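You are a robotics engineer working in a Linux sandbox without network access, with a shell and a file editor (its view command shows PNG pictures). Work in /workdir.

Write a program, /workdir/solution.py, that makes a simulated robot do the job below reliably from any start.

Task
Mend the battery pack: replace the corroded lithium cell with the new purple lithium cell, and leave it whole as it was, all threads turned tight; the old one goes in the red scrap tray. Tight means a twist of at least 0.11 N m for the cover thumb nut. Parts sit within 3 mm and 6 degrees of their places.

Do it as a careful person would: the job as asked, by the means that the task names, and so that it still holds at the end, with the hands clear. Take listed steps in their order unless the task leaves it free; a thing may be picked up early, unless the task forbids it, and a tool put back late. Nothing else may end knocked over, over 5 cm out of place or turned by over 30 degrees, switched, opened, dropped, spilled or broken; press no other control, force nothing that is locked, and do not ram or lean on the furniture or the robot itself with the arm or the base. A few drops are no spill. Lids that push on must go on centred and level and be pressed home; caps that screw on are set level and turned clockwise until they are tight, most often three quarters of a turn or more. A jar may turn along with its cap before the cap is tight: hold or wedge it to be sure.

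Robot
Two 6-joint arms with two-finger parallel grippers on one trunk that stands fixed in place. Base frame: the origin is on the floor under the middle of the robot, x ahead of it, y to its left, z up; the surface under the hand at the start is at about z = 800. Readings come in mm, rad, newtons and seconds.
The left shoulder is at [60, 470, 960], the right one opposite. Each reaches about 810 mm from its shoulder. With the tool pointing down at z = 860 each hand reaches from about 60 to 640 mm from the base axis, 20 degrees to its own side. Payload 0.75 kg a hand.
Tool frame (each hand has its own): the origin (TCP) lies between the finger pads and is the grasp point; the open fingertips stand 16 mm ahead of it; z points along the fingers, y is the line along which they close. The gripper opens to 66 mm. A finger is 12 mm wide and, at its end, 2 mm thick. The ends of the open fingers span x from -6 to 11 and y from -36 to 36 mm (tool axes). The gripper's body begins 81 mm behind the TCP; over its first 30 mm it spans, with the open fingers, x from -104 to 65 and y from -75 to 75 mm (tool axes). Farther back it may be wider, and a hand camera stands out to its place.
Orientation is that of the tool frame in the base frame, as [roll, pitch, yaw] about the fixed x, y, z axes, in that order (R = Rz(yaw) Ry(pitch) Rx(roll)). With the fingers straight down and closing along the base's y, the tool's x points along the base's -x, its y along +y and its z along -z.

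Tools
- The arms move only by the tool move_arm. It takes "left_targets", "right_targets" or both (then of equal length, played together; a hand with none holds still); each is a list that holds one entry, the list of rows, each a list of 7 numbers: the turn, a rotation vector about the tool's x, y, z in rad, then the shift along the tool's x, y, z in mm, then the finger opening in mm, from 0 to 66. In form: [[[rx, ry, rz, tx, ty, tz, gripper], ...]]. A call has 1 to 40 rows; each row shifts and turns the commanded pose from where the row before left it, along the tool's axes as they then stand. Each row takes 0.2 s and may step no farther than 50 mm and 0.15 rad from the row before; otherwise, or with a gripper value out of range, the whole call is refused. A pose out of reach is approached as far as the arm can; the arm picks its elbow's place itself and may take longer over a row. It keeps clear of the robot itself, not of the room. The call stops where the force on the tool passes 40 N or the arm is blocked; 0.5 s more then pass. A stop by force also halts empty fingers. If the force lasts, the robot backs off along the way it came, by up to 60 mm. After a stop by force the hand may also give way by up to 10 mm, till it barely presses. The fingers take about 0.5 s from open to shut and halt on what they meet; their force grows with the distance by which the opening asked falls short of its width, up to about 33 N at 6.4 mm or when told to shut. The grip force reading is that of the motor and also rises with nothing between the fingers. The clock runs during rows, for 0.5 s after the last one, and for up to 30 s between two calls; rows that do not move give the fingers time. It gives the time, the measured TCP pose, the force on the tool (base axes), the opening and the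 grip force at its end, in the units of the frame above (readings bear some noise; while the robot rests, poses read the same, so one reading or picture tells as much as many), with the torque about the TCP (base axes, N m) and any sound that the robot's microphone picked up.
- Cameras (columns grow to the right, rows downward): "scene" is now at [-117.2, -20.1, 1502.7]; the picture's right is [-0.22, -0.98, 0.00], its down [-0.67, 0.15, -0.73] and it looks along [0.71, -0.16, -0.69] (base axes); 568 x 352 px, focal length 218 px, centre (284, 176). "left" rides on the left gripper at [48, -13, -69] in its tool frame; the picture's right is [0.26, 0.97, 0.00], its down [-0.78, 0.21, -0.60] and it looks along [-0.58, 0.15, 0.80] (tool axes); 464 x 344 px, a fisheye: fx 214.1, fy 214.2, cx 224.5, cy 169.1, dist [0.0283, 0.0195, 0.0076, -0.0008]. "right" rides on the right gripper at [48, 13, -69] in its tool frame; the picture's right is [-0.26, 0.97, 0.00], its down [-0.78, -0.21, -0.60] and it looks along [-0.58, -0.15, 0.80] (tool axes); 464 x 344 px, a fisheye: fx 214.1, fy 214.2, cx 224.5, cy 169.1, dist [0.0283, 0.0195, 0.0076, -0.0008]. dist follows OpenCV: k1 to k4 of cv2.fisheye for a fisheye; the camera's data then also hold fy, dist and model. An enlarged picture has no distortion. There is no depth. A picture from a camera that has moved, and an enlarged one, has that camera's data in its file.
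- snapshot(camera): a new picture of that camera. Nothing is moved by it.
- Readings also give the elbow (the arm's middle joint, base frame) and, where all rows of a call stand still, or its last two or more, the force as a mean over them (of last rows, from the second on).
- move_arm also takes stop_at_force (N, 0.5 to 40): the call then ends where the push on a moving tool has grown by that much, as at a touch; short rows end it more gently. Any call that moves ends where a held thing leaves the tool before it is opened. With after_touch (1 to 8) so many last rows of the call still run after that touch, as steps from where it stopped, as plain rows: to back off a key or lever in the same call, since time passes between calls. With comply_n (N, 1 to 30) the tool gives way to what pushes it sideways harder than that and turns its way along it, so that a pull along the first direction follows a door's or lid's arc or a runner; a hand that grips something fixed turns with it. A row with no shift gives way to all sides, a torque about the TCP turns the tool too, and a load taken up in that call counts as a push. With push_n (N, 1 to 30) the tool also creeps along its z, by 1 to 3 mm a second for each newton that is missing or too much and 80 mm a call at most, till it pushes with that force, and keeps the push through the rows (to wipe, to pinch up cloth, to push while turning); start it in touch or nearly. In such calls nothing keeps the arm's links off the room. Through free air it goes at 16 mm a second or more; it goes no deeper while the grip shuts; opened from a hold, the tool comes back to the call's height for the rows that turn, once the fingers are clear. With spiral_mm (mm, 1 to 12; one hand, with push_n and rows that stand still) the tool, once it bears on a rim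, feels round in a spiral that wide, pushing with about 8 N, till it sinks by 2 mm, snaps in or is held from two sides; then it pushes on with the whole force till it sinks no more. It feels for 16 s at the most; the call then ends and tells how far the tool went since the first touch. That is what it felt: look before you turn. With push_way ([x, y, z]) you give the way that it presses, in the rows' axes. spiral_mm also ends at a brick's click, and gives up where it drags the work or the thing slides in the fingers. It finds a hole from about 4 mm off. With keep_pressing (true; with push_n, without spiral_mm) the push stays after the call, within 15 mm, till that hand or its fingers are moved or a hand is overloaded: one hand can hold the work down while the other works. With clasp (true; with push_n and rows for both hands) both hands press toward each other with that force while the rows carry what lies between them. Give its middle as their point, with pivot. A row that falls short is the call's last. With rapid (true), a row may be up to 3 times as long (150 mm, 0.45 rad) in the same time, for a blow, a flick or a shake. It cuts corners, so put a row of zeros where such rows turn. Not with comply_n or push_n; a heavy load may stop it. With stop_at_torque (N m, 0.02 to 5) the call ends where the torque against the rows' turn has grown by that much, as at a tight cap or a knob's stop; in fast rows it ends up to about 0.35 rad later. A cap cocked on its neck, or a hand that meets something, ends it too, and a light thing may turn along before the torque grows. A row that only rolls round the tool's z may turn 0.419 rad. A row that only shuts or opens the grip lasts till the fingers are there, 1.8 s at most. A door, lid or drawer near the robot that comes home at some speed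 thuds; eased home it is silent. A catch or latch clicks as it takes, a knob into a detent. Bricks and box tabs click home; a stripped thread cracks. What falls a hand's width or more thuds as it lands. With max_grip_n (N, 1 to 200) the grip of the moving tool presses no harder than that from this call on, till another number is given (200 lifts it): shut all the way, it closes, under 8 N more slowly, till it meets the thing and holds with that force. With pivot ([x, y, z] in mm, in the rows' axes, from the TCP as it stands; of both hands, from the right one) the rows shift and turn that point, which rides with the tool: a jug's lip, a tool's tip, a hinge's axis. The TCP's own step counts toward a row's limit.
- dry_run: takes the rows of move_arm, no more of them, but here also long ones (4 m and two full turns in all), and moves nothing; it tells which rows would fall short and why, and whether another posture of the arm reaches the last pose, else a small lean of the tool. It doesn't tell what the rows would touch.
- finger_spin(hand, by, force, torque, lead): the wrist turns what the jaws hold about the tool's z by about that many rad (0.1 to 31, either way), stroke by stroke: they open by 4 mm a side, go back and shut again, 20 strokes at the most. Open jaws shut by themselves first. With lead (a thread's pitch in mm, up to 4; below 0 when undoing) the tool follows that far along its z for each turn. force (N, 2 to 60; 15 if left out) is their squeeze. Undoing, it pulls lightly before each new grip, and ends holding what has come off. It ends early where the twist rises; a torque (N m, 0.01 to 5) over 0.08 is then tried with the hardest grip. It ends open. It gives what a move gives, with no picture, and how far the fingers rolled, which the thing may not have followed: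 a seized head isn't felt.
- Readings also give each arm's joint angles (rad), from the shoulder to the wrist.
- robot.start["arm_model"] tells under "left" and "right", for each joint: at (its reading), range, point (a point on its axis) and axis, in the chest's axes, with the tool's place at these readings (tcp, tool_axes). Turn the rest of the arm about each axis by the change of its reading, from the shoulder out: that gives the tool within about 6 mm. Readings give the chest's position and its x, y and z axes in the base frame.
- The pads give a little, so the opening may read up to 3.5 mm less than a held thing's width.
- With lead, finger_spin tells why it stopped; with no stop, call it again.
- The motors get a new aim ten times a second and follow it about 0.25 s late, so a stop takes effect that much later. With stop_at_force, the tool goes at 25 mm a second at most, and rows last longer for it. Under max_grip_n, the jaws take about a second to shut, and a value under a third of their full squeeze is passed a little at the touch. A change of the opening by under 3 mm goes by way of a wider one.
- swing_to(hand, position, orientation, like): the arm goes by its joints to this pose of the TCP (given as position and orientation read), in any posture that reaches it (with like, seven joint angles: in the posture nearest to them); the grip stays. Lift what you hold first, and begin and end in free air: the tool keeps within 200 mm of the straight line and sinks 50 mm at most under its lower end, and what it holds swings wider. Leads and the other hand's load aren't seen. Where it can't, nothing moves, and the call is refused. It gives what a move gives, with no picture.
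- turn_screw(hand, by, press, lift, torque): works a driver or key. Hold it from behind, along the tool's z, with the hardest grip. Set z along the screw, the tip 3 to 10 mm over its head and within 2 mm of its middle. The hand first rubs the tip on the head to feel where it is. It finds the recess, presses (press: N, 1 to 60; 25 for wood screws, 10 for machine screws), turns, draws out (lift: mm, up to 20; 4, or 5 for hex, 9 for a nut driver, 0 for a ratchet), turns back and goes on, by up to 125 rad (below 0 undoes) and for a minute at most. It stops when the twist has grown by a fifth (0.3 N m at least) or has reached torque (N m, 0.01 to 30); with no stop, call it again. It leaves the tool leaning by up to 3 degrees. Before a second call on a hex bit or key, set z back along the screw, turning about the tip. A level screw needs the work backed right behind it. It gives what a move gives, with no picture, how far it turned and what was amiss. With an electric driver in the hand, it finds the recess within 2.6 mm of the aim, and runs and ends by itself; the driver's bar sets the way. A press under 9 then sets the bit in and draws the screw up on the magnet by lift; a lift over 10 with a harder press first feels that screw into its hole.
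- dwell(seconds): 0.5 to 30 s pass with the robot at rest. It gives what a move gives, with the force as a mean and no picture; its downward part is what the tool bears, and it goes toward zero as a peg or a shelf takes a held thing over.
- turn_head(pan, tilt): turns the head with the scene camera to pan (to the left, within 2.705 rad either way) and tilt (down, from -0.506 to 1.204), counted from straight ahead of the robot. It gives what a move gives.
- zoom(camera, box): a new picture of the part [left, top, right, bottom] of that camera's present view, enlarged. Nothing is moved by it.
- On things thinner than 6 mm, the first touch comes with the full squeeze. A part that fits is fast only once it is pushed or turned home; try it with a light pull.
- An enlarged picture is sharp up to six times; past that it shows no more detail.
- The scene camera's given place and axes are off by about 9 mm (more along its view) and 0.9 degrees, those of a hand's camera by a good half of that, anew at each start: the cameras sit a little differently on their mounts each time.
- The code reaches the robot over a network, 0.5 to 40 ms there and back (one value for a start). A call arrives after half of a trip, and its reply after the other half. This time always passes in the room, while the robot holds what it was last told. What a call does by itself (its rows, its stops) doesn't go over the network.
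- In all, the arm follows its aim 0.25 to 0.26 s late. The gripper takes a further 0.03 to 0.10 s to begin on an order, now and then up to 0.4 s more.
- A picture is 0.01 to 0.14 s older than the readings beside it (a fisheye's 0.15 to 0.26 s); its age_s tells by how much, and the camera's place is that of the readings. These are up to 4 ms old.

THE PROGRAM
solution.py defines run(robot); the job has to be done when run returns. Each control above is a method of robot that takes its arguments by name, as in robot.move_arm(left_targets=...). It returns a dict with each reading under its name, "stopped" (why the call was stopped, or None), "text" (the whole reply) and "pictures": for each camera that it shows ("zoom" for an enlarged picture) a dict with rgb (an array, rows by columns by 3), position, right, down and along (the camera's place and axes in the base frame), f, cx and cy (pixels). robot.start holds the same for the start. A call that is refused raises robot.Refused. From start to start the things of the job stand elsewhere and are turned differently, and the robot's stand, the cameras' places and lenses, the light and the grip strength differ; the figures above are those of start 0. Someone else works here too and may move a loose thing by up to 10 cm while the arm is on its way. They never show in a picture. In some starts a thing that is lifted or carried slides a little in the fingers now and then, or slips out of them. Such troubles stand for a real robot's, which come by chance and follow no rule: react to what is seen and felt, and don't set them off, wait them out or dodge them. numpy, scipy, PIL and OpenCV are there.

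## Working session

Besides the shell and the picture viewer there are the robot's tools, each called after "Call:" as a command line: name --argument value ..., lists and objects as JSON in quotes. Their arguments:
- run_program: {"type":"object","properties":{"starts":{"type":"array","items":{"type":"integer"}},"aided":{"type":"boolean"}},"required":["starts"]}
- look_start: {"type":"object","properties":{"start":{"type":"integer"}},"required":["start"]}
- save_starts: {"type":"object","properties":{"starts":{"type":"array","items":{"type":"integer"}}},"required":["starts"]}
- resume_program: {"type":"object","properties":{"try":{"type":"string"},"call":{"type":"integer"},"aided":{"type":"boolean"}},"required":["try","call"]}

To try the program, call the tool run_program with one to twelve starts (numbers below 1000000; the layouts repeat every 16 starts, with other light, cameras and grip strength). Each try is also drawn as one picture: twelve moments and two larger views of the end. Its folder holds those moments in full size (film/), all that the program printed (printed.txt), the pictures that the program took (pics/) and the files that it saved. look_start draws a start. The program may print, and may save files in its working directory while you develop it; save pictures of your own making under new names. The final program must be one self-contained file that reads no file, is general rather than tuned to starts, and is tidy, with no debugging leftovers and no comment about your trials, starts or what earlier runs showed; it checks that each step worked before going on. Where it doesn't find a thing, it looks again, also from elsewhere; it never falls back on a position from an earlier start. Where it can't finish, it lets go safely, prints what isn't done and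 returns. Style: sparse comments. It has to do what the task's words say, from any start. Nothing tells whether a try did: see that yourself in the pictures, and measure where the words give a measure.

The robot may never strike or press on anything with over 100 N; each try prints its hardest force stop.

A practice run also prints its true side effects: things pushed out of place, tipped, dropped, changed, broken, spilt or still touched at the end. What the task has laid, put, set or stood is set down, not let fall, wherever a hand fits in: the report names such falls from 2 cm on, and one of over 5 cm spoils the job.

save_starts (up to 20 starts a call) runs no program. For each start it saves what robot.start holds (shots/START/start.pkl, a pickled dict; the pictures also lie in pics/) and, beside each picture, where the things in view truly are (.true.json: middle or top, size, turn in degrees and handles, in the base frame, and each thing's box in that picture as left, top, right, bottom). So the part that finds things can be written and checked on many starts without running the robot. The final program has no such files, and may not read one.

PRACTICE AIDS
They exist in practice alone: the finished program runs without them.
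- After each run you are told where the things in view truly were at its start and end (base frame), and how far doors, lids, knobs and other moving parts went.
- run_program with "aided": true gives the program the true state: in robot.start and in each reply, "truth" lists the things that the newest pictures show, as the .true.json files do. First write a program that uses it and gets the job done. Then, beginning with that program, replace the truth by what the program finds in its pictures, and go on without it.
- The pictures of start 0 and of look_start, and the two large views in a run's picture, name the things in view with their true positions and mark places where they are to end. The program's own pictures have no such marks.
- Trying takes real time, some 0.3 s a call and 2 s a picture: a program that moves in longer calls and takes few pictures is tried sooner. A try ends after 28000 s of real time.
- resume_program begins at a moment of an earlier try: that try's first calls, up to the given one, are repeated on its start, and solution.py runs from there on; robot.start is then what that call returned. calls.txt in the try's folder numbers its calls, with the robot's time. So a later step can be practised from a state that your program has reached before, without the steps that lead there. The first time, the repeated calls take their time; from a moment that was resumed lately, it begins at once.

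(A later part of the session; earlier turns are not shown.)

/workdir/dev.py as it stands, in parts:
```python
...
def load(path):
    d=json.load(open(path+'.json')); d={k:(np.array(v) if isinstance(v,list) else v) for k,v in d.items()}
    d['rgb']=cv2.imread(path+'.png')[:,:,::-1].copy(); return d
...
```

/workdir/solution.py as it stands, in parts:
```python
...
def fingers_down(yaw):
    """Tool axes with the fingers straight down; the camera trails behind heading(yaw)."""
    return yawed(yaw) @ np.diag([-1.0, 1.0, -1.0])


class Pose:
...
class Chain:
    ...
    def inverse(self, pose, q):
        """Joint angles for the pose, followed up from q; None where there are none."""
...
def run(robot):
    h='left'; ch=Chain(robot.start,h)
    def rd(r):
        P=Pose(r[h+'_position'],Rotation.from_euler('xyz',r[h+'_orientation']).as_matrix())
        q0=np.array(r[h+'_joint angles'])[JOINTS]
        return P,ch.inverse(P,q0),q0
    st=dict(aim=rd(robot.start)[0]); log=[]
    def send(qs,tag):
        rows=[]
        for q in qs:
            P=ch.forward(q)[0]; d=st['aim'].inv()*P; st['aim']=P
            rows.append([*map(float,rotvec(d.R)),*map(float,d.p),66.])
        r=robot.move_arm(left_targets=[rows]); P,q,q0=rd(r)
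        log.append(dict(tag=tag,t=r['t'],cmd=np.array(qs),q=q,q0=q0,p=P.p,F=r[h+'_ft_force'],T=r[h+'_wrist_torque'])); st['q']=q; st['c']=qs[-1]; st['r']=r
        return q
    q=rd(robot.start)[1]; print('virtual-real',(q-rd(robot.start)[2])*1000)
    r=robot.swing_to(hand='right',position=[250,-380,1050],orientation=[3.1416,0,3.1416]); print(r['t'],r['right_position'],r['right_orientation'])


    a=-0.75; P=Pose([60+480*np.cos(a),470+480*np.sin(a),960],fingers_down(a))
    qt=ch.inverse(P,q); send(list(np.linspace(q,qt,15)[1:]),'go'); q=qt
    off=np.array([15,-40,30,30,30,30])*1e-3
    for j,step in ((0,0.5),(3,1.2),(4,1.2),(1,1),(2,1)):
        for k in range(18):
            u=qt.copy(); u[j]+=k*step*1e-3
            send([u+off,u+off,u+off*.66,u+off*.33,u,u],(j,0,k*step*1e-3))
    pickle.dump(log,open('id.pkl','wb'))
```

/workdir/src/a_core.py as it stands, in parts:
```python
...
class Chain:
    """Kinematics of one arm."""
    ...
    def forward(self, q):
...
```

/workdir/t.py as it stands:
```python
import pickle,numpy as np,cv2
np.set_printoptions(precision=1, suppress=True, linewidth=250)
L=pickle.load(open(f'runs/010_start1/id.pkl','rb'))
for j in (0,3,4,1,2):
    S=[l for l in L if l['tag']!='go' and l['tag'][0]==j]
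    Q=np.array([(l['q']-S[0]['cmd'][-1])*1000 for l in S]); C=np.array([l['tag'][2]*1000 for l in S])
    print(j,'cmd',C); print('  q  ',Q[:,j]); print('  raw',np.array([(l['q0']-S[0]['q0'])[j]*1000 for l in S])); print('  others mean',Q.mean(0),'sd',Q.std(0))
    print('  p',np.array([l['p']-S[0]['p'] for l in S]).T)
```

```bash
cd /workdir && python3 t.py
```

```text
0 cmd [0.  0.5 1.  1.5 2.  2.5 3.  3.5 4.  4.5 5.  5.5 6.  6.5 7.  7.5 8.  8.5]
  q   [ 0.3  1.7  4.9  1.3  5.1  1.3  3.2  1.7  4.4  7.7  7.9  7.5  3.6 10.   5.6  9.  12.8  9.3]
  raw [ 0.  2.  4.  2.  4.  0.  2.  2.  4.  7.  9.  7.  4.  9.  6.  9. 13.  9.]
  others mean [ 5.4 -5.   1.1  5.  10.7  0.6] sd [3.5 2.5 4.1 3.  2.9 2.1]
  p [[ 0.   0.6  0.3  1.   0.4  0.3 -0.3 -1.  -0.6 -0.8 -1.7 -1.3  0.  -1.9 -0.1 -0.8 -3.3 -3.4]
 [ 0.  -0.9 -2.2 -1.  -1.3 -1.2 -1.3 -0.8 -1.  -3.  -2.8 -3.2 -2.4 -2.9 -1.7 -3.3 -3.4 -2.7]
 [ 0.  -0.4 -0.4  0.7  0.6  1.   0.9  0.8  0.9  1.3  0.7  1.2  1.2  1.4  0.8  1.5  0.9  0.8]]
3 cmd [ 0.   1.2  2.4  3.6  4.8  6.   7.2  8.4  9.6 10.8 12.  13.2 14.4 15.6 16.8 18.  19.2 20.4]
  q   [ 7.7 10.7 10.7  8.7 14.7  8.7 10.7 12.7 15.7 17.8 18.8 17.8 17.8 20.8 22.8 22.8 24.8 26.8]
  raw [ 0.  3.  3.  2.  7.  2.  3.  5.  9. 10. 12. 10. 12. 14. 16. 16. 17. 19.]
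  others mean [ 0.9 -1.3 -6.7 16.1 16.2 -0.9] sd [1.7 3.  5.2 5.8 3.9 2.1]
  p [[ 0.   0.2 -0.2 -0.6  0.   0.5 -0.8 -0.9 -0.5 -1.  -0.8 -1.3 -1.4 -2.3 -2.2 -1.8 -1.9 -2.1]
 [ 0.   0.5 -0.8 -0.9 -1.5 -1.9 -2.  -3.3 -3.1 -2.5 -3.8 -4.5 -3.6 -2.3 -3.6 -4.  -3.1 -3.6]
 [ 0.  -0.5  1.1  0.6  0.3  1.1  1.5  0.6  0.9  0.9  0.8  0.3  0.5  0.7  1.4  1.4  0.4  0.9]]
4 cmd [ 0.   1.2  2.4  3.6  4.8  6.   7.2  8.4  9.6 10.8 12.  13.2 14.4 15.6 16.8 18.  19.2 20.4]
  q   [15.7 11.7 13.2 23.6 24.9 17.4 20.  25.5 23.4 31.8 34.3 34.2 27.  35.2 36.5 33.6 40.4 34.7]
  raw [ 0. -3. -1.  7.  9.  2.  4. 11.  7. 18. 18. 20. 11. 20. 20. 20. 25. 20.]
  others mean [-0.8 -2.4 -5.6  6.3 26.8 -2.1] sd [1.4 2.7 4.7 2.2 8.5 1.6]
  p [[ 0.  -0.5  0.2 -0.8  0.6 -1.4 -1.7 -1.8 -0.1  0.  -0.9 -2.1 -1.8 -2.  -2.2 -0.8 -1.9 -2.8]
 [ 0.   0.7  1.6  0.5  0.9  1.3  1.2  1.2  0.9  2.   2.6  2.3  2.5  2.4  2.8  2.5  3.2  4. ]
 [ 0.   1.2  1.3  0.9  1.7  1.5  1.5  1.   1.6  2.5  2.2  2.2  1.7  1.6  1.4  1.4  1.3  0.8]]
1 cmd [ 0.  1.  2.  3.  4.  5.  6.  7.  8.  9. 10. 11. 12. 13. 14. 15. 16. 17.]
  q   [-5.9 -1.1 -3.7  0.  -1.1  1.5 -1.2  4.2  2.4  4.4  8.3  8.6  8.3 11.5 11.3 14.7 10.6 14.5]
  raw [ 0.  3.  1.  5.  5.  7.  3.  8.  8. 10. 12. 12. 14. 17. 15. 21. 15. 21.]
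  others mean [-3.3  4.9 -6.3  6.4 18.8 -3.8] sd [1.3 6.2 4.7 2.  4.7 2.2]
  p [[ 0.  -0.7 -0.7 -0.7 -0.7 -1.6 -1.1 -0.4 -0.4 -0.3 -0.5 -0.4 -0.2  0.7  0.5  0.1 -0.2 -0.4]
 [ 0.  -1.6 -1.6 -1.5 -1.1 -1.1 -1.4 -1.4 -1.1 -0.9 -1.3 -1.6 -0.8 -0.7 -0.5 -1.5  0.  -0.5]
 [ 0.   0.4 -0.1 -0.7 -1.8 -2.9 -2.3 -2.  -2.7 -2.7 -3.7 -3.7 -4.4 -4.8 -5.  -4.7 -5.5 -5.9]]
2 cmd [ 0.  1.  2.  3.  4.  5.  6.  7.  8.  9. 10. 11. 12. 13. 14. 15. 16. 17.]
  q   [ -9.4  -0.6  -7.8 -10.   -9.3  -0.9  -3.4  -4.6  -1.4  -6.5  -6.1  -3.8   2.8   4.5  -0.5  -3.7  -4.4   7.1]
  raw [ 0.  9.  2.  0. -1.  9.  6.  4.  7.  2.  2.  4. 11. 14.  9.  7.  6. 18.]
  others mean [-6.7 -3.5 -3.2  8.1 25.3 -8.4] sd [1.7 2.6 4.7 2.  3.5 2.7]
  p [[ 0.   1.1  0.4  0.1  0.2 -0.4 -0.6 -0.7 -0.4 -0.7 -0.9 -1.4 -0.9 -1.4 -1.4 -1.8  0.4 -2.7]
 [ 0.   1.8  0.3 -0.3  0.9  1.7  0.6  1.3  1.6  1.8  1.1  0.9  2.5  2.5  2.6  1.9  2.3  3.4]
 [ 0.  -1.1 -0.4  0.5 -0.8 -0.9 -1.3 -1.9 -1.8 -2.2 -2.2 -3.5 -2.6 -3.3 -3.5 -3.6 -4.2 -3.9]]
```

```bash
cd /workdir && cat > t.py <<'EOF'
import pickle,numpy as np,cv2
exec(open('src/a_core.py').read())
np.set_printoptions(precision=2, suppress=True, linewidth=250)
ch=Chain(pickle.load(open('shots/1/start.pkl','rb')),'left')
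for run in ('010_start1','009_start1'):
  L=[l for l in pickle.load(open(f'runs/{run}/id.pkl','rb')) if l['tag']!='go']
  lag=np.array([(l['cmd'][-1]-l['q'])*1000 for l in L])
  tau=np.array([ch.forward(l['q'])[1].T@np.r_[np.array(l['F'])/1000,l['T']] for l in L])
  print('tau mean',tau.mean(0),'sd',tau.std(0)); print('lag mean',lag.mean(0),'sd',lag.std(0))
  d=np.diff(lag,axis=0); e=np.diff(tau,axis=0)
  print('corr of diffs',[round(np.corrcoef(d[:,j],e[:,j])[0,1],2) for j in range(6)])
  print('corr',[round(np.corrcoef(lag[:,j],tau[:,j])[0,1],2) for j in range(6)])
  print('slope',[round(np.polyfit(lag[:,j],tau[:,j],1)[0]*1000,1) for j in range(6)])
  if run[:3]=='009':
    for j in range(5):
        i=[k for k,l in enumerate(L) if l['tag'][:2]==(j,0.03)]
        print(j,'lag',np.round(lag[i,j],1)); print('  tau',tau[i,j])
EOF
python3 t.py
```

```text
tau mean [0.11 0.63 2.4  0.12 1.77 0.02] sd [0.25 0.25 0.33 0.1  0.19 0.02]
lag mean [  1.77   3.14   5.84  -6.36 -17.52   2.93] sd [3.38 2.84 6.19 2.47 6.09 3.79]
corr of diffs [np.float64(-0.02), np.float64(0.01), np.float64(-0.02), np.float64(0.04), np.float64(-0.18), np.float64(-0.15)]
corr [np.float64(0.14), np.float64(0.02), np.float64(0.03), np.float64(-0.1), np.float64(-0.06), np.float64(-0.15)]
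slope [np.float64(10.3), np.float64(1.5), np.float64(1.4), np.float64(-4.2), np.float64(-1.8), np.float64(-0.8)]
tau mean [ 0.    0.11  0.37 -0.02  0.23 -0.01] sd [0.25 0.57 1.11 0.11 0.69 0.02]
lag mean [ 0.24 -4.68  5.15  0.02 -3.61  3.2 ] sd [1.32 6.33 3.32 2.13 3.4  3.3 ]
corr of diffs [np.float64(0.0), np.float64(-0.17), np.float64(0.01), np.float64(-0.05), np.float64(-0.43), np.float64(-0.24)]
corr [np.float64(-0.1), np.float64(-0.33), np.float64(-0.21), np.float64(-0.07), np.float64(-0.23), np.float64(-0.4)]
slope [np.float64(-18.9), np.float64(-29.6), np.float64(-71.5), np.float64(-3.8), np.float64(-46.5), np.float64(-2.8)]
0 lag [-3.1 -2.1 -0.9  0.1  1.1  1.9  2.9  1.9  0.9 -0.2 -0.9 -1.1 -2.  -0.6 -1.3 -0.6 -1.6  0.4 -0.5  0.2 -0.8  0.3  1.3  2.3  3.3  4.2  5.2  4.8]
  tau [ 0.48 -0.06  0.32  0.38 -0.18 -0.14 -0.14 -0.36  0.02  0.16 -0.09 -0.19 -0.19  0.28  0.54  0.02  0.01 -0.08  0.08 -0.11 -0.32  0.32 -0.29  0.57  0.21 -0.07 -0.06 -0.66]
1 lag [  0.8   0.2   3.1   2.3   2.2  -2.1   2.3  -2.   -7.2 -11.  -14.9 -16.9 -21.3 -25.4 -24.5 -27.3 -19.5 -23.6 -26.  -23.1 -23.  -18.6 -14.4 -10.4  -6.6  -1.7   0.8   4.9]
  tau [ 0.04  0.6   0.5  -0.69  0.57  0.45 -0.68 -0.32  0.32  0.65 -0.28 -0.27  0.34  0.51  0.67  0.92  0.73  1.15  1.46  0.26  0.06  0.66 -0.47  0.11 -0.04  0.14 -1.18 -0.28]
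2 lag [ 4.2  5.4  3.8 -1.4  2.1  5.5  6.8  4.9  3.6  1.3 -0.9 -0.6  5.4  3.1  2.8 -0.6  2.2 -0.3  3.4  1.9  2.1  5.5  5.5  5.5  4.9  8.2  8.1  9.8]
  tau [-0.96 -1.09 -0.31  0.96  1.06  0.15 -1.12  0.87  0.    2.51  2.02  2.48  2.64  1.28  2.57  0.25  2.4   0.72  2.49  1.96  2.39  0.54 -0.87 -0.67 -1.4  -0.75  0.76 -1.07]
3 lag [ 1.4  3.4 -1.6  1.4  3.4  5.4  0.3 -2.7 -3.7 -2.6 -0.6  0.4 -1.6 -1.6 -3.6 -2.4 -0.4  0.7  2.7  0.7 -0.3  1.7  0.7  2.7  4.7  6.7  1.6  1.6]
  tau [ 0.15 -0.12  0.01 -0.11 -0.12 -0.12  0.06 -0.01 -0.02 -0.06  0.09 -0.21 -0.07  0.03  0.17  0.03  0.07 -0.1  -0.13 -0.22  0.09  0.   -0.07  0.06  0.02 -0.2  -0.14  0.05]
4 lag [ 2.1 -3.7 -1.   2.4 -1.   0.8  5.3  2.3 -1.5 -3.9 -2.  -4.3  1.4 -1.6 -4.8 -0.6 -3.8 -3.1 -3.3 -4.2 -5.5 -0.8 -3.3 -0.3 -7.8 -7.4 -8.4 -8.8]
  tau [-0.03  0.67  0.37 -0.73  0.25 -0.58 -0.04  0.41  0.46 -0.51  0.55  0.04 -0.25  0.84  0.28  0.36  0.85  0.39  0.86  0.19 -0.67  0.04 -0.11  0.01  0.63  1.2   0.67  0.89]
```

```bash
cd /workdir && python3 - <<'EOF'
s=open('solution.py').read()
i=s.index("    a=-0.75")
s=s[:i]+'''
    a=-0.75; P=Pose([60+480*np.cos(a),470+480*np.sin(a),960],fingers_down(a))
    qt=ch.inverse(P,q); send(list(np.linspace(q,qt,15)[1:]),'go'); q=qt
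    def rep(r,tag): print(tag,r['t'],r['left_position'],r['left_orientation'],r['left_joint angles'])
    z=[0,0,0,0,0,0,66.]
    def mv(rows,tag): r=robot.move_arm(left_targets=[rows]); rep(r,tag)
    for k in range(6): mv([[0,0,0,0,0,-20,66],z,[0,0,0,0,0,20,66],z],'updown')
    for k in range(6): mv([[0,0,0,0,0,-20,66],z]+[[0,0,0,0,0,2,66]]*10,'upslow')
    for k in range(6): mv([[0,0,.3,0,0,0,66],z,[0,0,-.3,0,0,0,66],z],'roll')
    for k in range(20): mv([[0,0,0,0,0.25,0,66]],'y')
    for k in range(20): mv([[0,0,0,0.5,0,0,66]],'x')
    for k in range(4): rep(robot.swing_to(hand='left',position=list(P.p),orientation=list(Rotation.from_matrix(P.R).as_euler('xyz'))),'swing')
'''
open('solution.py','w').write(s)
EOF
```

```text
(no output)
```

Call:
run_program --starts '[1]'

```text
start 1: the program ran to its end; ended at 70 s after 64 calls; force stops 0; side effects: none; picture: runs/011_start1/film.png
truly, at the start (base frame, mm): battery case middle [414.0, 64.0, 849.0], turned -45.0 degrees; purple lithium cell middle [510.0, -42.0, 832.0], turned 21.0 degrees; orange battery cover middle [414.0, 64.0, 865.0], turned -45.0 degrees; cover thumb nut middle [381.0, 98.0, 894.0], turned -45.0 degrees; cover thumb nut middle [447.0, 31.0, 894.0], turned -45.0 degrees; red scrap tray top [410.0, -65.0, 804.0], turned -90.0 degrees; red scrap tray middle [410.0, -65.0, 812.0], turned -90.0 degrees; purple spare board middle [595.0, 395.0, 804.0], turned -113.0 degrees
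truly, at the end (base frame, mm): battery case middle [414.0, 64.0, 849.0], turned -45.0 degrees; purple lithium cell middle [510.0, -42.0, 832.0], turned 21.0 degrees; orange battery cover middle [414.0, 64.0, 865.0], turned -45.0 degrees; cover thumb nut middle [381.0, 98.0, 894.0], turned -45.0 degrees; cover thumb nut middle [447.0, 31.0, 894.0], turned -45.0 degrees; red scrap tray top [410.0, -65.0, 804.0], turned -90.0 degrees; red scrap tray middle [410.0, -65.0, 812.0], turned -90.0 degrees; steel parts dish middle [670.0, 0.0, 821.0], turned -90.0 degrees; parts scale middle [710.0, 230.0, 809.0], turned -90.0 degrees; purple spare board middle [595.0, 395.0, 804.0], turned -113.0 degrees; pliers middle [681.0, 329.0, 807.0], turned 2.0 degrees; silver rechargeable cell middle [640.0, 430.0, 807.0], turned 169.0 degrees; blue rechargeable cell middle [670.0, 430.0, 807.0], turned 174.0 degrees; green rechargeable cell middle [700.0, 430.0, 807.0], turned -180.0 degrees
 2.388] [0.744, 0.449, 0.0, 1.269, 0.003, 1.424, -0.01]
x 53.5 [413.6, 144.7, 960.3] [-3.138, 0.0, 2.388] [0.742, 0.449, 0.0, 1.269, 0.003, 1.424, -0.012]
x 54.2 [413.5, 144.7, 960.2] [-3.138, 0.0, 2.388] [0.742, 0.449, 0.0, 1.269, 0.003, 1.424, -0.012]
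x 55.0 [413.0, 145.2, 959.2] [-3.138, -0.004, 2.388] [0.742, 0.449, 0.0, 1.272, 0.003, 1.422, -0.012]
x 55.7 [412.7, 145.4, 958.8] [-3.138, -0.004, 2.388] [0.742, 0.449, 0.0, 1.274, 0.003, 1.422, -0.012]
x 56.4 [412.4, 145.5, 958.5] [-3.138, -0.005, 2.389] [0.742, 0.449, 0.0, 1.276, 0.003, 1.422, -0.012]
x 57.1 [411.5, 146.5, 955.9] [-3.138, -0.011, 2.389] [0.742, 0.449, 0.0, 1.285, 0.003, 1.419, -0.012]
x 57.8 [411.4, 146.6, 955.7] [-3.138, -0.011, 2.389] [0.742, 0.449, 0.0, 1.286, 0.003, 1.417, -0.012]
x 58.6 [411.0, 147.2, 954.8] [-3.138, -0.014, 2.389] [0.742, 0.449, 0.0, 1.29, 0.003, 1.417, -0.012]
x 59.3 [410.8, 147.4, 954.4] [-3.138, -0.014, 2.388] [0.742, 0.449, 0.0, 1.292, 0.003, 1.417, -0.012]
x 60.0 [410.8, 147.5, 954.4] [-3.138, -0.014, 2.388] [0.742, 0.449, 0.0, 1.292, 0.003, 1.417, -0.012]
x 60.7 [410.0, 147.8, 952.8] [-3.138, -0.016, 2.389] [0.742, 0.447, 0.0, 1.299, 0.003, 1.414, -0.012]
x 61.4 [409.3, 148.5, 952.8] [-3.138, -0.018, 2.389] [0.742, 0.445, 0.0, 1.3, 0.003, 1.414, -0.012]
x 62.2 [408.8, 149.0, 952.6] [-3.138, -0.018, 2.389] [0.742, 0.443, 0.0, 1.306, 0.003, 1.41, -0.012]
x 62.9 [408.8, 149.0, 952.7] [-3.138, -0.018, 2.389] [0.742, 0.443, 0.0, 1.307, 0.003, 1.41, -0.012]
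x 63.6 [408.9, 149.3, 952.4] [-3.138, -0.018, 2.389] [0.742, 0.443, 0.0, 1.307, 0.003, 1.41, -0.012]
x 64.3 [407.8, 150.0, 952.1] [-3.138, -0.018, 2.389] [0.742, 0.438, 0.0, 1.314, 0.003, 1.407, -0.012]
x 65.0 [407.7, 150.1, 952.1] [-3.138, -0.018, 2.389] [0.742, 0.438, 0.0, 1.316, 0.003, 1.407, -0.012]
x 65.8 [407.3, 150.9, 951.9] [-3.138, -0.018, 2.389] [0.742, 0.435, 0.0, 1.321, 0.003, 1.403, -0.012]
x 66.5 [407.2, 150.9, 951.9] [-3.138, -0.018, 2.389] [0.742, 0.435, 0.0, 1.321, 0.003, 1.403, -0.012]
x 67.2 [406.4, 151.6, 951.8] [-3.138, -0.018, 2.389] [0.742, 0.431, 0.0, 1.328, 0.003, 1.401, -0.012]
swing 68.0 [409.1, 145.6, 952.8] [-3.14, -0.014, 2.389] [0.749, 0.449, 0.0, 1.295, 0.002, 1.41, -0.005]
swing 68.7 [409.1, 145.6, 952.8] [-3.14, -0.014, 2.389] [0.749, 0.45, 0.0, 1.295, 0.002, 1.414, -0.005]
swing 69.4 [409.1, 145.5, 952.9] [-3.14, -0.014, 2.389] [0.749, 0.45, 0.0, 1.293, 0.002, 1.414, -0.005]
swing 70.1 [409.2, 145.4, 952.9] [-3.14, -0.014, 2.389] [0.749, 0.45, 0.0, 1.293, 0.002, 1.414, -0.005]
```

```bash
cd /workdir && head -36 runs/011_start1/printed.txt
```

```text
virtual-real [-0.9   0.88  0.07  0.16 -0.04 -0.41]
1.7 [250.4, -378.8, 1047.1] [-3.133, -0.015, -3.14]
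updown 6.4 [410.7, 141.1, 963.4] [-3.14, 0.005, 2.396] [0.752, 0.443, 0.0, 1.269, 0.002, 1.424, 0.005]
updown 7.7 [410.9, 140.9, 963.9] [-3.14, 0.007, 2.394] [0.752, 0.443, 0.0, 1.267, 0.002, 1.426, 0.005]
updown 9.0 [411.2, 140.5, 964.1] [-3.14, 0.009, 2.394] [0.752, 0.443, 0.0, 1.265, 0.002, 1.424, 0.005]
updown 10.3 [411.0, 140.7, 964.5] [-3.14, 0.007, 2.394] [0.752, 0.443, 0.0, 1.264, 0.002, 1.426, 0.005]
updown 11.7 [411.2, 141.0, 964.7] [-3.14, 0.005, 2.395] [0.752, 0.445, 0.0, 1.262, 0.002, 1.429, 0.003]
updown 13.0 [411.0, 141.5, 964.1] [-3.14, 0.004, 2.395] [0.752, 0.445, 0.0, 1.264, 0.002, 1.429, 0.003]
upslow 15.9 [411.3, 141.3, 964.1] [-3.14, 0.005, 2.395] [0.752, 0.445, 0.0, 1.264, 0.002, 1.428, 0.003]
upslow 18.8 [411.0, 141.6, 963.7] [-3.14, 0.004, 2.395] [0.75, 0.445, 0.0, 1.265, 0.002, 1.428, 0.003]
upslow 21.8 [411.3, 141.5, 963.8] [-3.14, 0.005, 2.395] [0.75, 0.445, 0.0, 1.265, 0.002, 1.428, 0.003]
upslow 24.7 [411.6, 141.0, 965.2] [-3.14, 0.005, 2.395] [0.75, 0.445, 0.0, 1.26, 0.002, 1.431, 0.003]
upslow 27.6 [410.9, 142.1, 963.1] [-3.14, 0.002, 2.394] [0.75, 0.445, 0.0, 1.267, 0.002, 1.428, 0.003]
upslow 30.5 [411.7, 141.2, 965.2] [-3.14, 0.007, 2.395] [0.75, 0.445, 0.0, 1.26, 0.002, 1.429, 0.003]
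roll 31.8 [411.7, 141.1, 963.9] [-3.14, 0.005, 2.387] [0.75, 0.447, 0.0, 1.26, 0.002, 1.429, -0.003]
roll 33.1 [411.9, 141.3, 962.4] [-3.141, 0.005, 2.389] [0.75, 0.449, 0.0, 1.265, 0.002, 1.422, -0.002]
roll 34.5 [412.0, 141.8, 962.1] [3.14, 0.005, 2.389] [0.75, 0.449, 0.0, 1.267, -0.002, 1.422, -0.002]
roll 35.8 [411.2, 141.3, 961.5] [-3.14, 0.003, 2.381] [0.75, 0.449, 0.0, 1.267, 0.002, 1.422, -0.01]
roll 37.1 [410.8, 141.7, 961.3] [-3.14, 0.0, 2.39] [0.75, 0.449, 0.0, 1.269, 0.002, 1.426, -0.002]
roll 38.4 [410.6, 141.5, 961.1] [-3.138, 0.0, 2.384] [0.75, 0.449, 0.0, 1.269, 0.003, 1.426, -0.009]
y 39.1 [410.6, 141.5, 961.0] [-3.138, 0.0, 2.384] [0.75, 0.449, 0.0, 1.269, 0.003, 1.426, -0.009]
y 39.9 [410.6, 141.6, 961.0] [-3.138, 0.0, 2.384] [0.75, 0.449, 0.0, 1.269, 0.003, 1.424, -0.009]
y 40.6 [410.9, 141.9, 960.9] [-3.138, 0.0, 2.384] [0.75, 0.449, 0.0, 1.269, 0.003, 1.424, -0.009]
y 41.3 [410.9, 141.9, 960.8] [-3.138, 0.0, 2.384] [0.75, 0.449, 0.0, 1.269, 0.003, 1.424, -0.009]
y 42.0 [411.0, 141.9, 960.8] [-3.138, 0.0, 2.386] [0.75, 0.449, 0.0, 1.269, 0.003, 1.424, -0.009]
y 42.7 [411.3, 142.3, 960.6] [-3.138, 0.0, 2.386] [0.749, 0.449, 0.0, 1.269, 0.003, 1.424, -0.009]
y 43.5 [411.3, 142.3, 960.6] [-3.138, 0.0, 2.386] [0.749, 0.449, 0.0, 1.269, 0.003, 1.424, -0.009]
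y 44.2 [411.3, 142.3, 960.6] [-3.138, 0.0, 2.386] [0.749, 0.449, 0.0, 1.269, 0.003, 1.424, -0.009]
y 44.9 [411.4, 142.3, 960.6] [-3.138, 0.0, 2.386] [0.749, 0.449, 0.0, 1.269, 0.003, 1.424, -0.009]
y 45.6 [411.4, 142.4, 960.6] [-3.138, 0.0, 2.386] [0.749, 0.449, 0.0, 1.269, 0.003, 1.424, -0.009]
y 46.3 [411.4, 142.4, 960.6] [-3.138, 0.0, 2.386] [0.749, 0.449, 0.0, 1.269, 0.003, 1.424, -0.009]
y 47.0 [411.5, 142.4, 960.6] [-3.138, 0.0, 2.386] [0.749, 0.449, 0.0, 1.269, 0.003, 1.424, -0.009]
y 47.8 [411.5, 142.4, 960.6] [-3.138, 0.0, 2.386] [0.749, 0.449, 0.0, 1.269, 0.003, 1.424, -0.009]
y 48.5 [412.3, 143.2, 960.4] [-3.138, 0.0, 2.387] [0.747, 0.449, 0.0, 1.269, 0.003, 1.424, -0.009]
y 49.2 [412.3, 143.3, 960.4] [-3.138, 0.0, 2.387] [0.747, 0.449, 0.0, 1.269, 0.003, 1.424, -0.009]
y 49.9 [412.5, 143.5, 960.3] [-3.138, 0.0, 2.387] [0.745, 0.449, 0.0, 1.269, 0.003, 1.424, -0.009]
```

```bash
cd /workdir && python3 - <<'EOF'
s=open('solution.py').read()
i=s.index("    def rep(")
s=s[:i]+'''
    def sw(u,tag):
        P=ch.forward(u)[0]
        r=robot.swing_to(hand='left',position=list(P.p),orientation=list(Rotation.from_matrix(P.R).as_euler('xyz'))); P,q,q0=rd(r)
        log.append(dict(tag=tag,t=r['t'],cmd=np.array([u]),q=q,q0=q0,p=P.p,F=r[h+'_ft_force'],T=r[h+'_wrist_torque']))
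    for j in range(5):
        step=[1,5,3,2,3][j]*1e-3
        for k in list(range(1,8))+list(range(6,-8,-1))+list(range(-6,1)):
            u=qt.copy(); u[j]+=k*step
            sw(u,(j,0.03,k*step))
    pickle.dump(log,open('id.pkl','wb'))
    for j in range(5):
        S=[l for l in log if l['tag']!='go' and l['tag'][0]==j]
        print(j,'lag',np.round([(l['cmd'][-1]-l['q'])[j]*1000 for l in S],1),S[-1]['t'])
'''
open('solution.py','w').write(s)
EOF
```

```text
(no output)
```

Call:
run_program --starts '[1]'

```text
start 1: the program ran to its end; ended at 107 s after 142 calls; force stops 0; side effects: none; picture: runs/012_start1/film.png
truly, at the start (base frame, mm): battery case middle [414.0, 64.0, 849.0], turned -45.0 degrees; purple lithium cell middle [510.0, -42.0, 832.0], turned 21.0 degrees; orange battery cover middle [414.0, 64.0, 865.0], turned -45.0 degrees; cover thumb nut middle [381.0, 98.0, 894.0], turned -45.0 degrees; cover thumb nut middle [447.0, 31.0, 894.0], turned -45.0 degrees; red scrap tray top [410.0, -65.0, 804.0], turned -90.0 degrees; red scrap tray middle [410.0, -65.0, 812.0], turned -90.0 degrees; purple spare board middle [595.0, 395.0, 804.0], turned -113.0 degrees
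truly, at the end (base frame, mm): battery case middle [414.0, 64.0, 849.0], turned -45.0 degrees; purple lithium cell middle [510.0, -42.0, 832.0], turned 21.0 degrees; orange battery cover middle [414.0, 64.0, 865.0], turned -45.0 degrees; cover thumb nut middle [381.0, 98.0, 894.0], turned -45.0 degrees; cover thumb nut middle [447.0, 31.0, 894.0], turned -45.0 degrees; red scrap tray top [410.0, -65.0, 804.0], turned -90.0 degrees; red scrap tray middle [410.0, -65.0, 812.0], turned -90.0 degrees; steel parts dish middle [670.0, 0.0, 821.0], turned -90.0 degrees; parts scale middle [710.0, 230.0, 809.0], turned -90.0 degrees; purple spare board middle [595.0, 395.0, 804.0], turned -113.0 degrees; pliers middle [681.0, 329.0, 807.0], turned 2.0 degrees; silver rechargeable cell middle [640.0, 430.0, 807.0], turned 169.0 degrees; blue rechargeable cell middle [670.0, 430.0, 807.0], turned 174.0 degrees; green rechargeable cell middle [700.0, 430.0, 807.0], turned -180.0 degrees
virtual-real [-0.9   0.88  0.07  0.16 -0.04 -0.41]
1.7 [250.4, -378.8, 1047.1] [-3.133, -0.015, -3.14]
0 lag [-2.7 -1.4 -0.5  0.5  1.8  2.8  2.2  1.2  0.2 -1.1 -2.6 -3.5 -4.5 -3.7 -4.4 -4.4 -5.2 -4.6 -4.4 -4.4 -4.8 -3.8 -2.7 -2.5 -1.5 -0.5  0.5  1.5] 25.3
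1 lag [ -5.8  -2.8  -3.8  -5.6  -3.6  -5.4  -1.4  -8.2 -11.8 -17.9 -22.8 -28.2 -32.7 -37.1 -34.  -38.2 -36.3 -31.4 -36.6 -37.3 -35.4 -30.1 -25.  -19.  -14.2  -9.2  -4.4  -2.5] 45.8
2 lag [ -2.9  -1.4  -0.   -2.7  -6.5  -7.5  -5.1  -9.  -12.2 -14.  -11.3  -8.3  -9.4  -9.5 -12.1 -15.1 -10.5 -11.1  -9.2 -11.8 -12.2  -9.2  -6.5  -5.1  -3.3  -4.5  -3.6  -0.9] 66.0
3 lag [ 2.6 -1.7  0.3  1.3  3.3  5.3  1.2 -1.8 -3.8 -2.8 -4.8 -6.8 -1.7 -3.6 -5.6 -7.6 -0.3 -2.3 -4.3 -3.3 -5.3 -3.3 -1.3  0.7  2.7  4.7  6.7 -0.4] 86.3
4 lag [ 0.3  3.8  4.7  8.3  7.1  7.4 10.8  6.2  0.4 -2.6 -7.8  0.5 -2.1 -4.8 -7.9 -1.  -3.7 -6.7 -0.4 -3.1 -5.8 -2.8  0.5  4.   2.3  5.3  1.1  4.1] 106.5
```

```bash
cd /workdir && python3 - <<'EOF'
s=open('solution.py').read()
i=s.index("    for j in range(5):\n        step=[1,5")
s=s[:i]+'''
    off=np.array([15,-50,40,30,30,30])*1e-3
    for j,step in ((4,0),(4,1.2),(0,0.5),(2,1.2)):
        n=len(log)
        for k in range(16 if step else 8):
            u=qt.copy(); u[j]+=k*step*1e-3
            sw(u+off,'go'); sw(u,(j,0,0))
        S=[l for l in log[n:] if l['tag']!='go']
        for i in ([j] if step else range(6)): print(i,step,'lag',np.round([(l['cmd'][-1]-l['q'])[i]*1000 for l in S],1))
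        print('  p',np.round(np.std([l['p']-ch.forward(l['cmd'][-1])[0].p for l in S],0),2),S[-1]['t'])
'''
open('solution.py','w').write(s)
EOF
```

```text
(no output)
```

Call:
run_program --starts '[1]'

```text
start 1: the program ran to its end; ended at 93 s after 114 calls; force stops 0; side effects: none; picture: runs/013_start1/film.png
truly, at the start (base frame, mm): battery case middle [414.0, 64.0, 849.0], turned -45.0 degrees; purple lithium cell middle [510.0, -42.0, 832.0], turned 21.0 degrees; orange battery cover middle [414.0, 64.0, 865.0], turned -45.0 degrees; cover thumb nut middle [381.0, 98.0, 894.0], turned -45.0 degrees; cover thumb nut middle [447.0, 31.0, 894.0], turned -45.0 degrees; red scrap tray top [410.0, -65.0, 804.0], turned -90.0 degrees; red scrap tray middle [410.0, -65.0, 812.0], turned -90.0 degrees; purple spare board middle [595.0, 395.0, 804.0], turned -113.0 degrees
truly, at the end (base frame, mm): battery case middle [414.0, 64.0, 849.0], turned -45.0 degrees; purple lithium cell middle [510.0, -42.0, 832.0], turned 21.0 degrees; orange battery cover middle [414.0, 64.0, 865.0], turned -45.0 degrees; cover thumb nut middle [381.0, 98.0, 894.0], turned -45.0 degrees; cover thumb nut middle [447.0, 31.0, 894.0], turned -45.0 degrees; red scrap tray top [410.0, -65.0, 804.0], turned -90.0 degrees; red scrap tray middle [410.0, -65.0, 812.0], turned -90.0 degrees; steel parts dish middle [670.0, 0.0, 821.0], turned -90.0 degrees; parts scale middle [710.0, 230.0, 809.0], turned -90.0 degrees; purple spare board middle [595.0, 395.0, 804.0], turned -113.0 degrees; pliers middle [681.0, 329.0, 807.0], turned 2.0 degrees; silver rechargeable cell middle [640.0, 430.0, 807.0], turned 169.0 degrees; blue rechargeable cell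 middle [670.0, 430.0, 807.0], turned 174.0 degrees; green rechargeable cell middle [700.0, 430.0, 807.0], turned -180.0 degrees
virtual-real [-0.9   0.88  0.07  0.16 -0.04 -0.41]
1.7 [250.4, -378.8, 1047.1] [-3.133, -0.015, -3.14]
0 0 lag [-0.5 -1.1 -0.5 -0.9 -0.5  1.5 -1.2 -3. ]
1 0 lag [-4.2 -8.3 -5.  -4.1 -7.4 -2.8 -5.3 -6. ]
2 0 lag [-17.4 -10.6 -16.5 -16.9 -12.3 -19.4 -16.6 -14.2]
3 0 lag [-5.8 -5.9 -5.8 -3.7 -3.7 -6.7 -6.8 -3.7]
4 0 lag [ -3.4 -11.1  -4.5  -5.  -10.3  -1.9  -4.1  -7.8]
5 0 lag [-4.1 -6.7 -4.1 -1.8 -1.4  0.1 -2.6 -1.9]
  p [0.28 0.39 0.15] 17.6
4 1.2 lag [ -4.1  -6.9 -11.5  -6.5  -2.9  -4.2  -8.3  -5.8 -10.3  -3.9  -8.1 -11.6 -11.7  -3.8  -6.   -9.1]
  p [0.28 0.32 0.21] 42.6
0 0.5 lag [-1.6 -0.1 -0.6 -2.1 -2.3 -2.2  0.5 -1.3 -0.2 -3.1  1.  -0.8 -0.6 -1.7 -1.  -0.2]
  p [0.23 0.27 0.22] 67.7
2 1.2 lag [-14.5 -10.6 -11.1 -16.6 -13.4 -15.1 -12.4 -17.1 -13.2 -12.7 -14.4 -13.  -14.6 -13.6 -15.6 -15.2]
  p [0.27 0.26 0.24] 92.8
```

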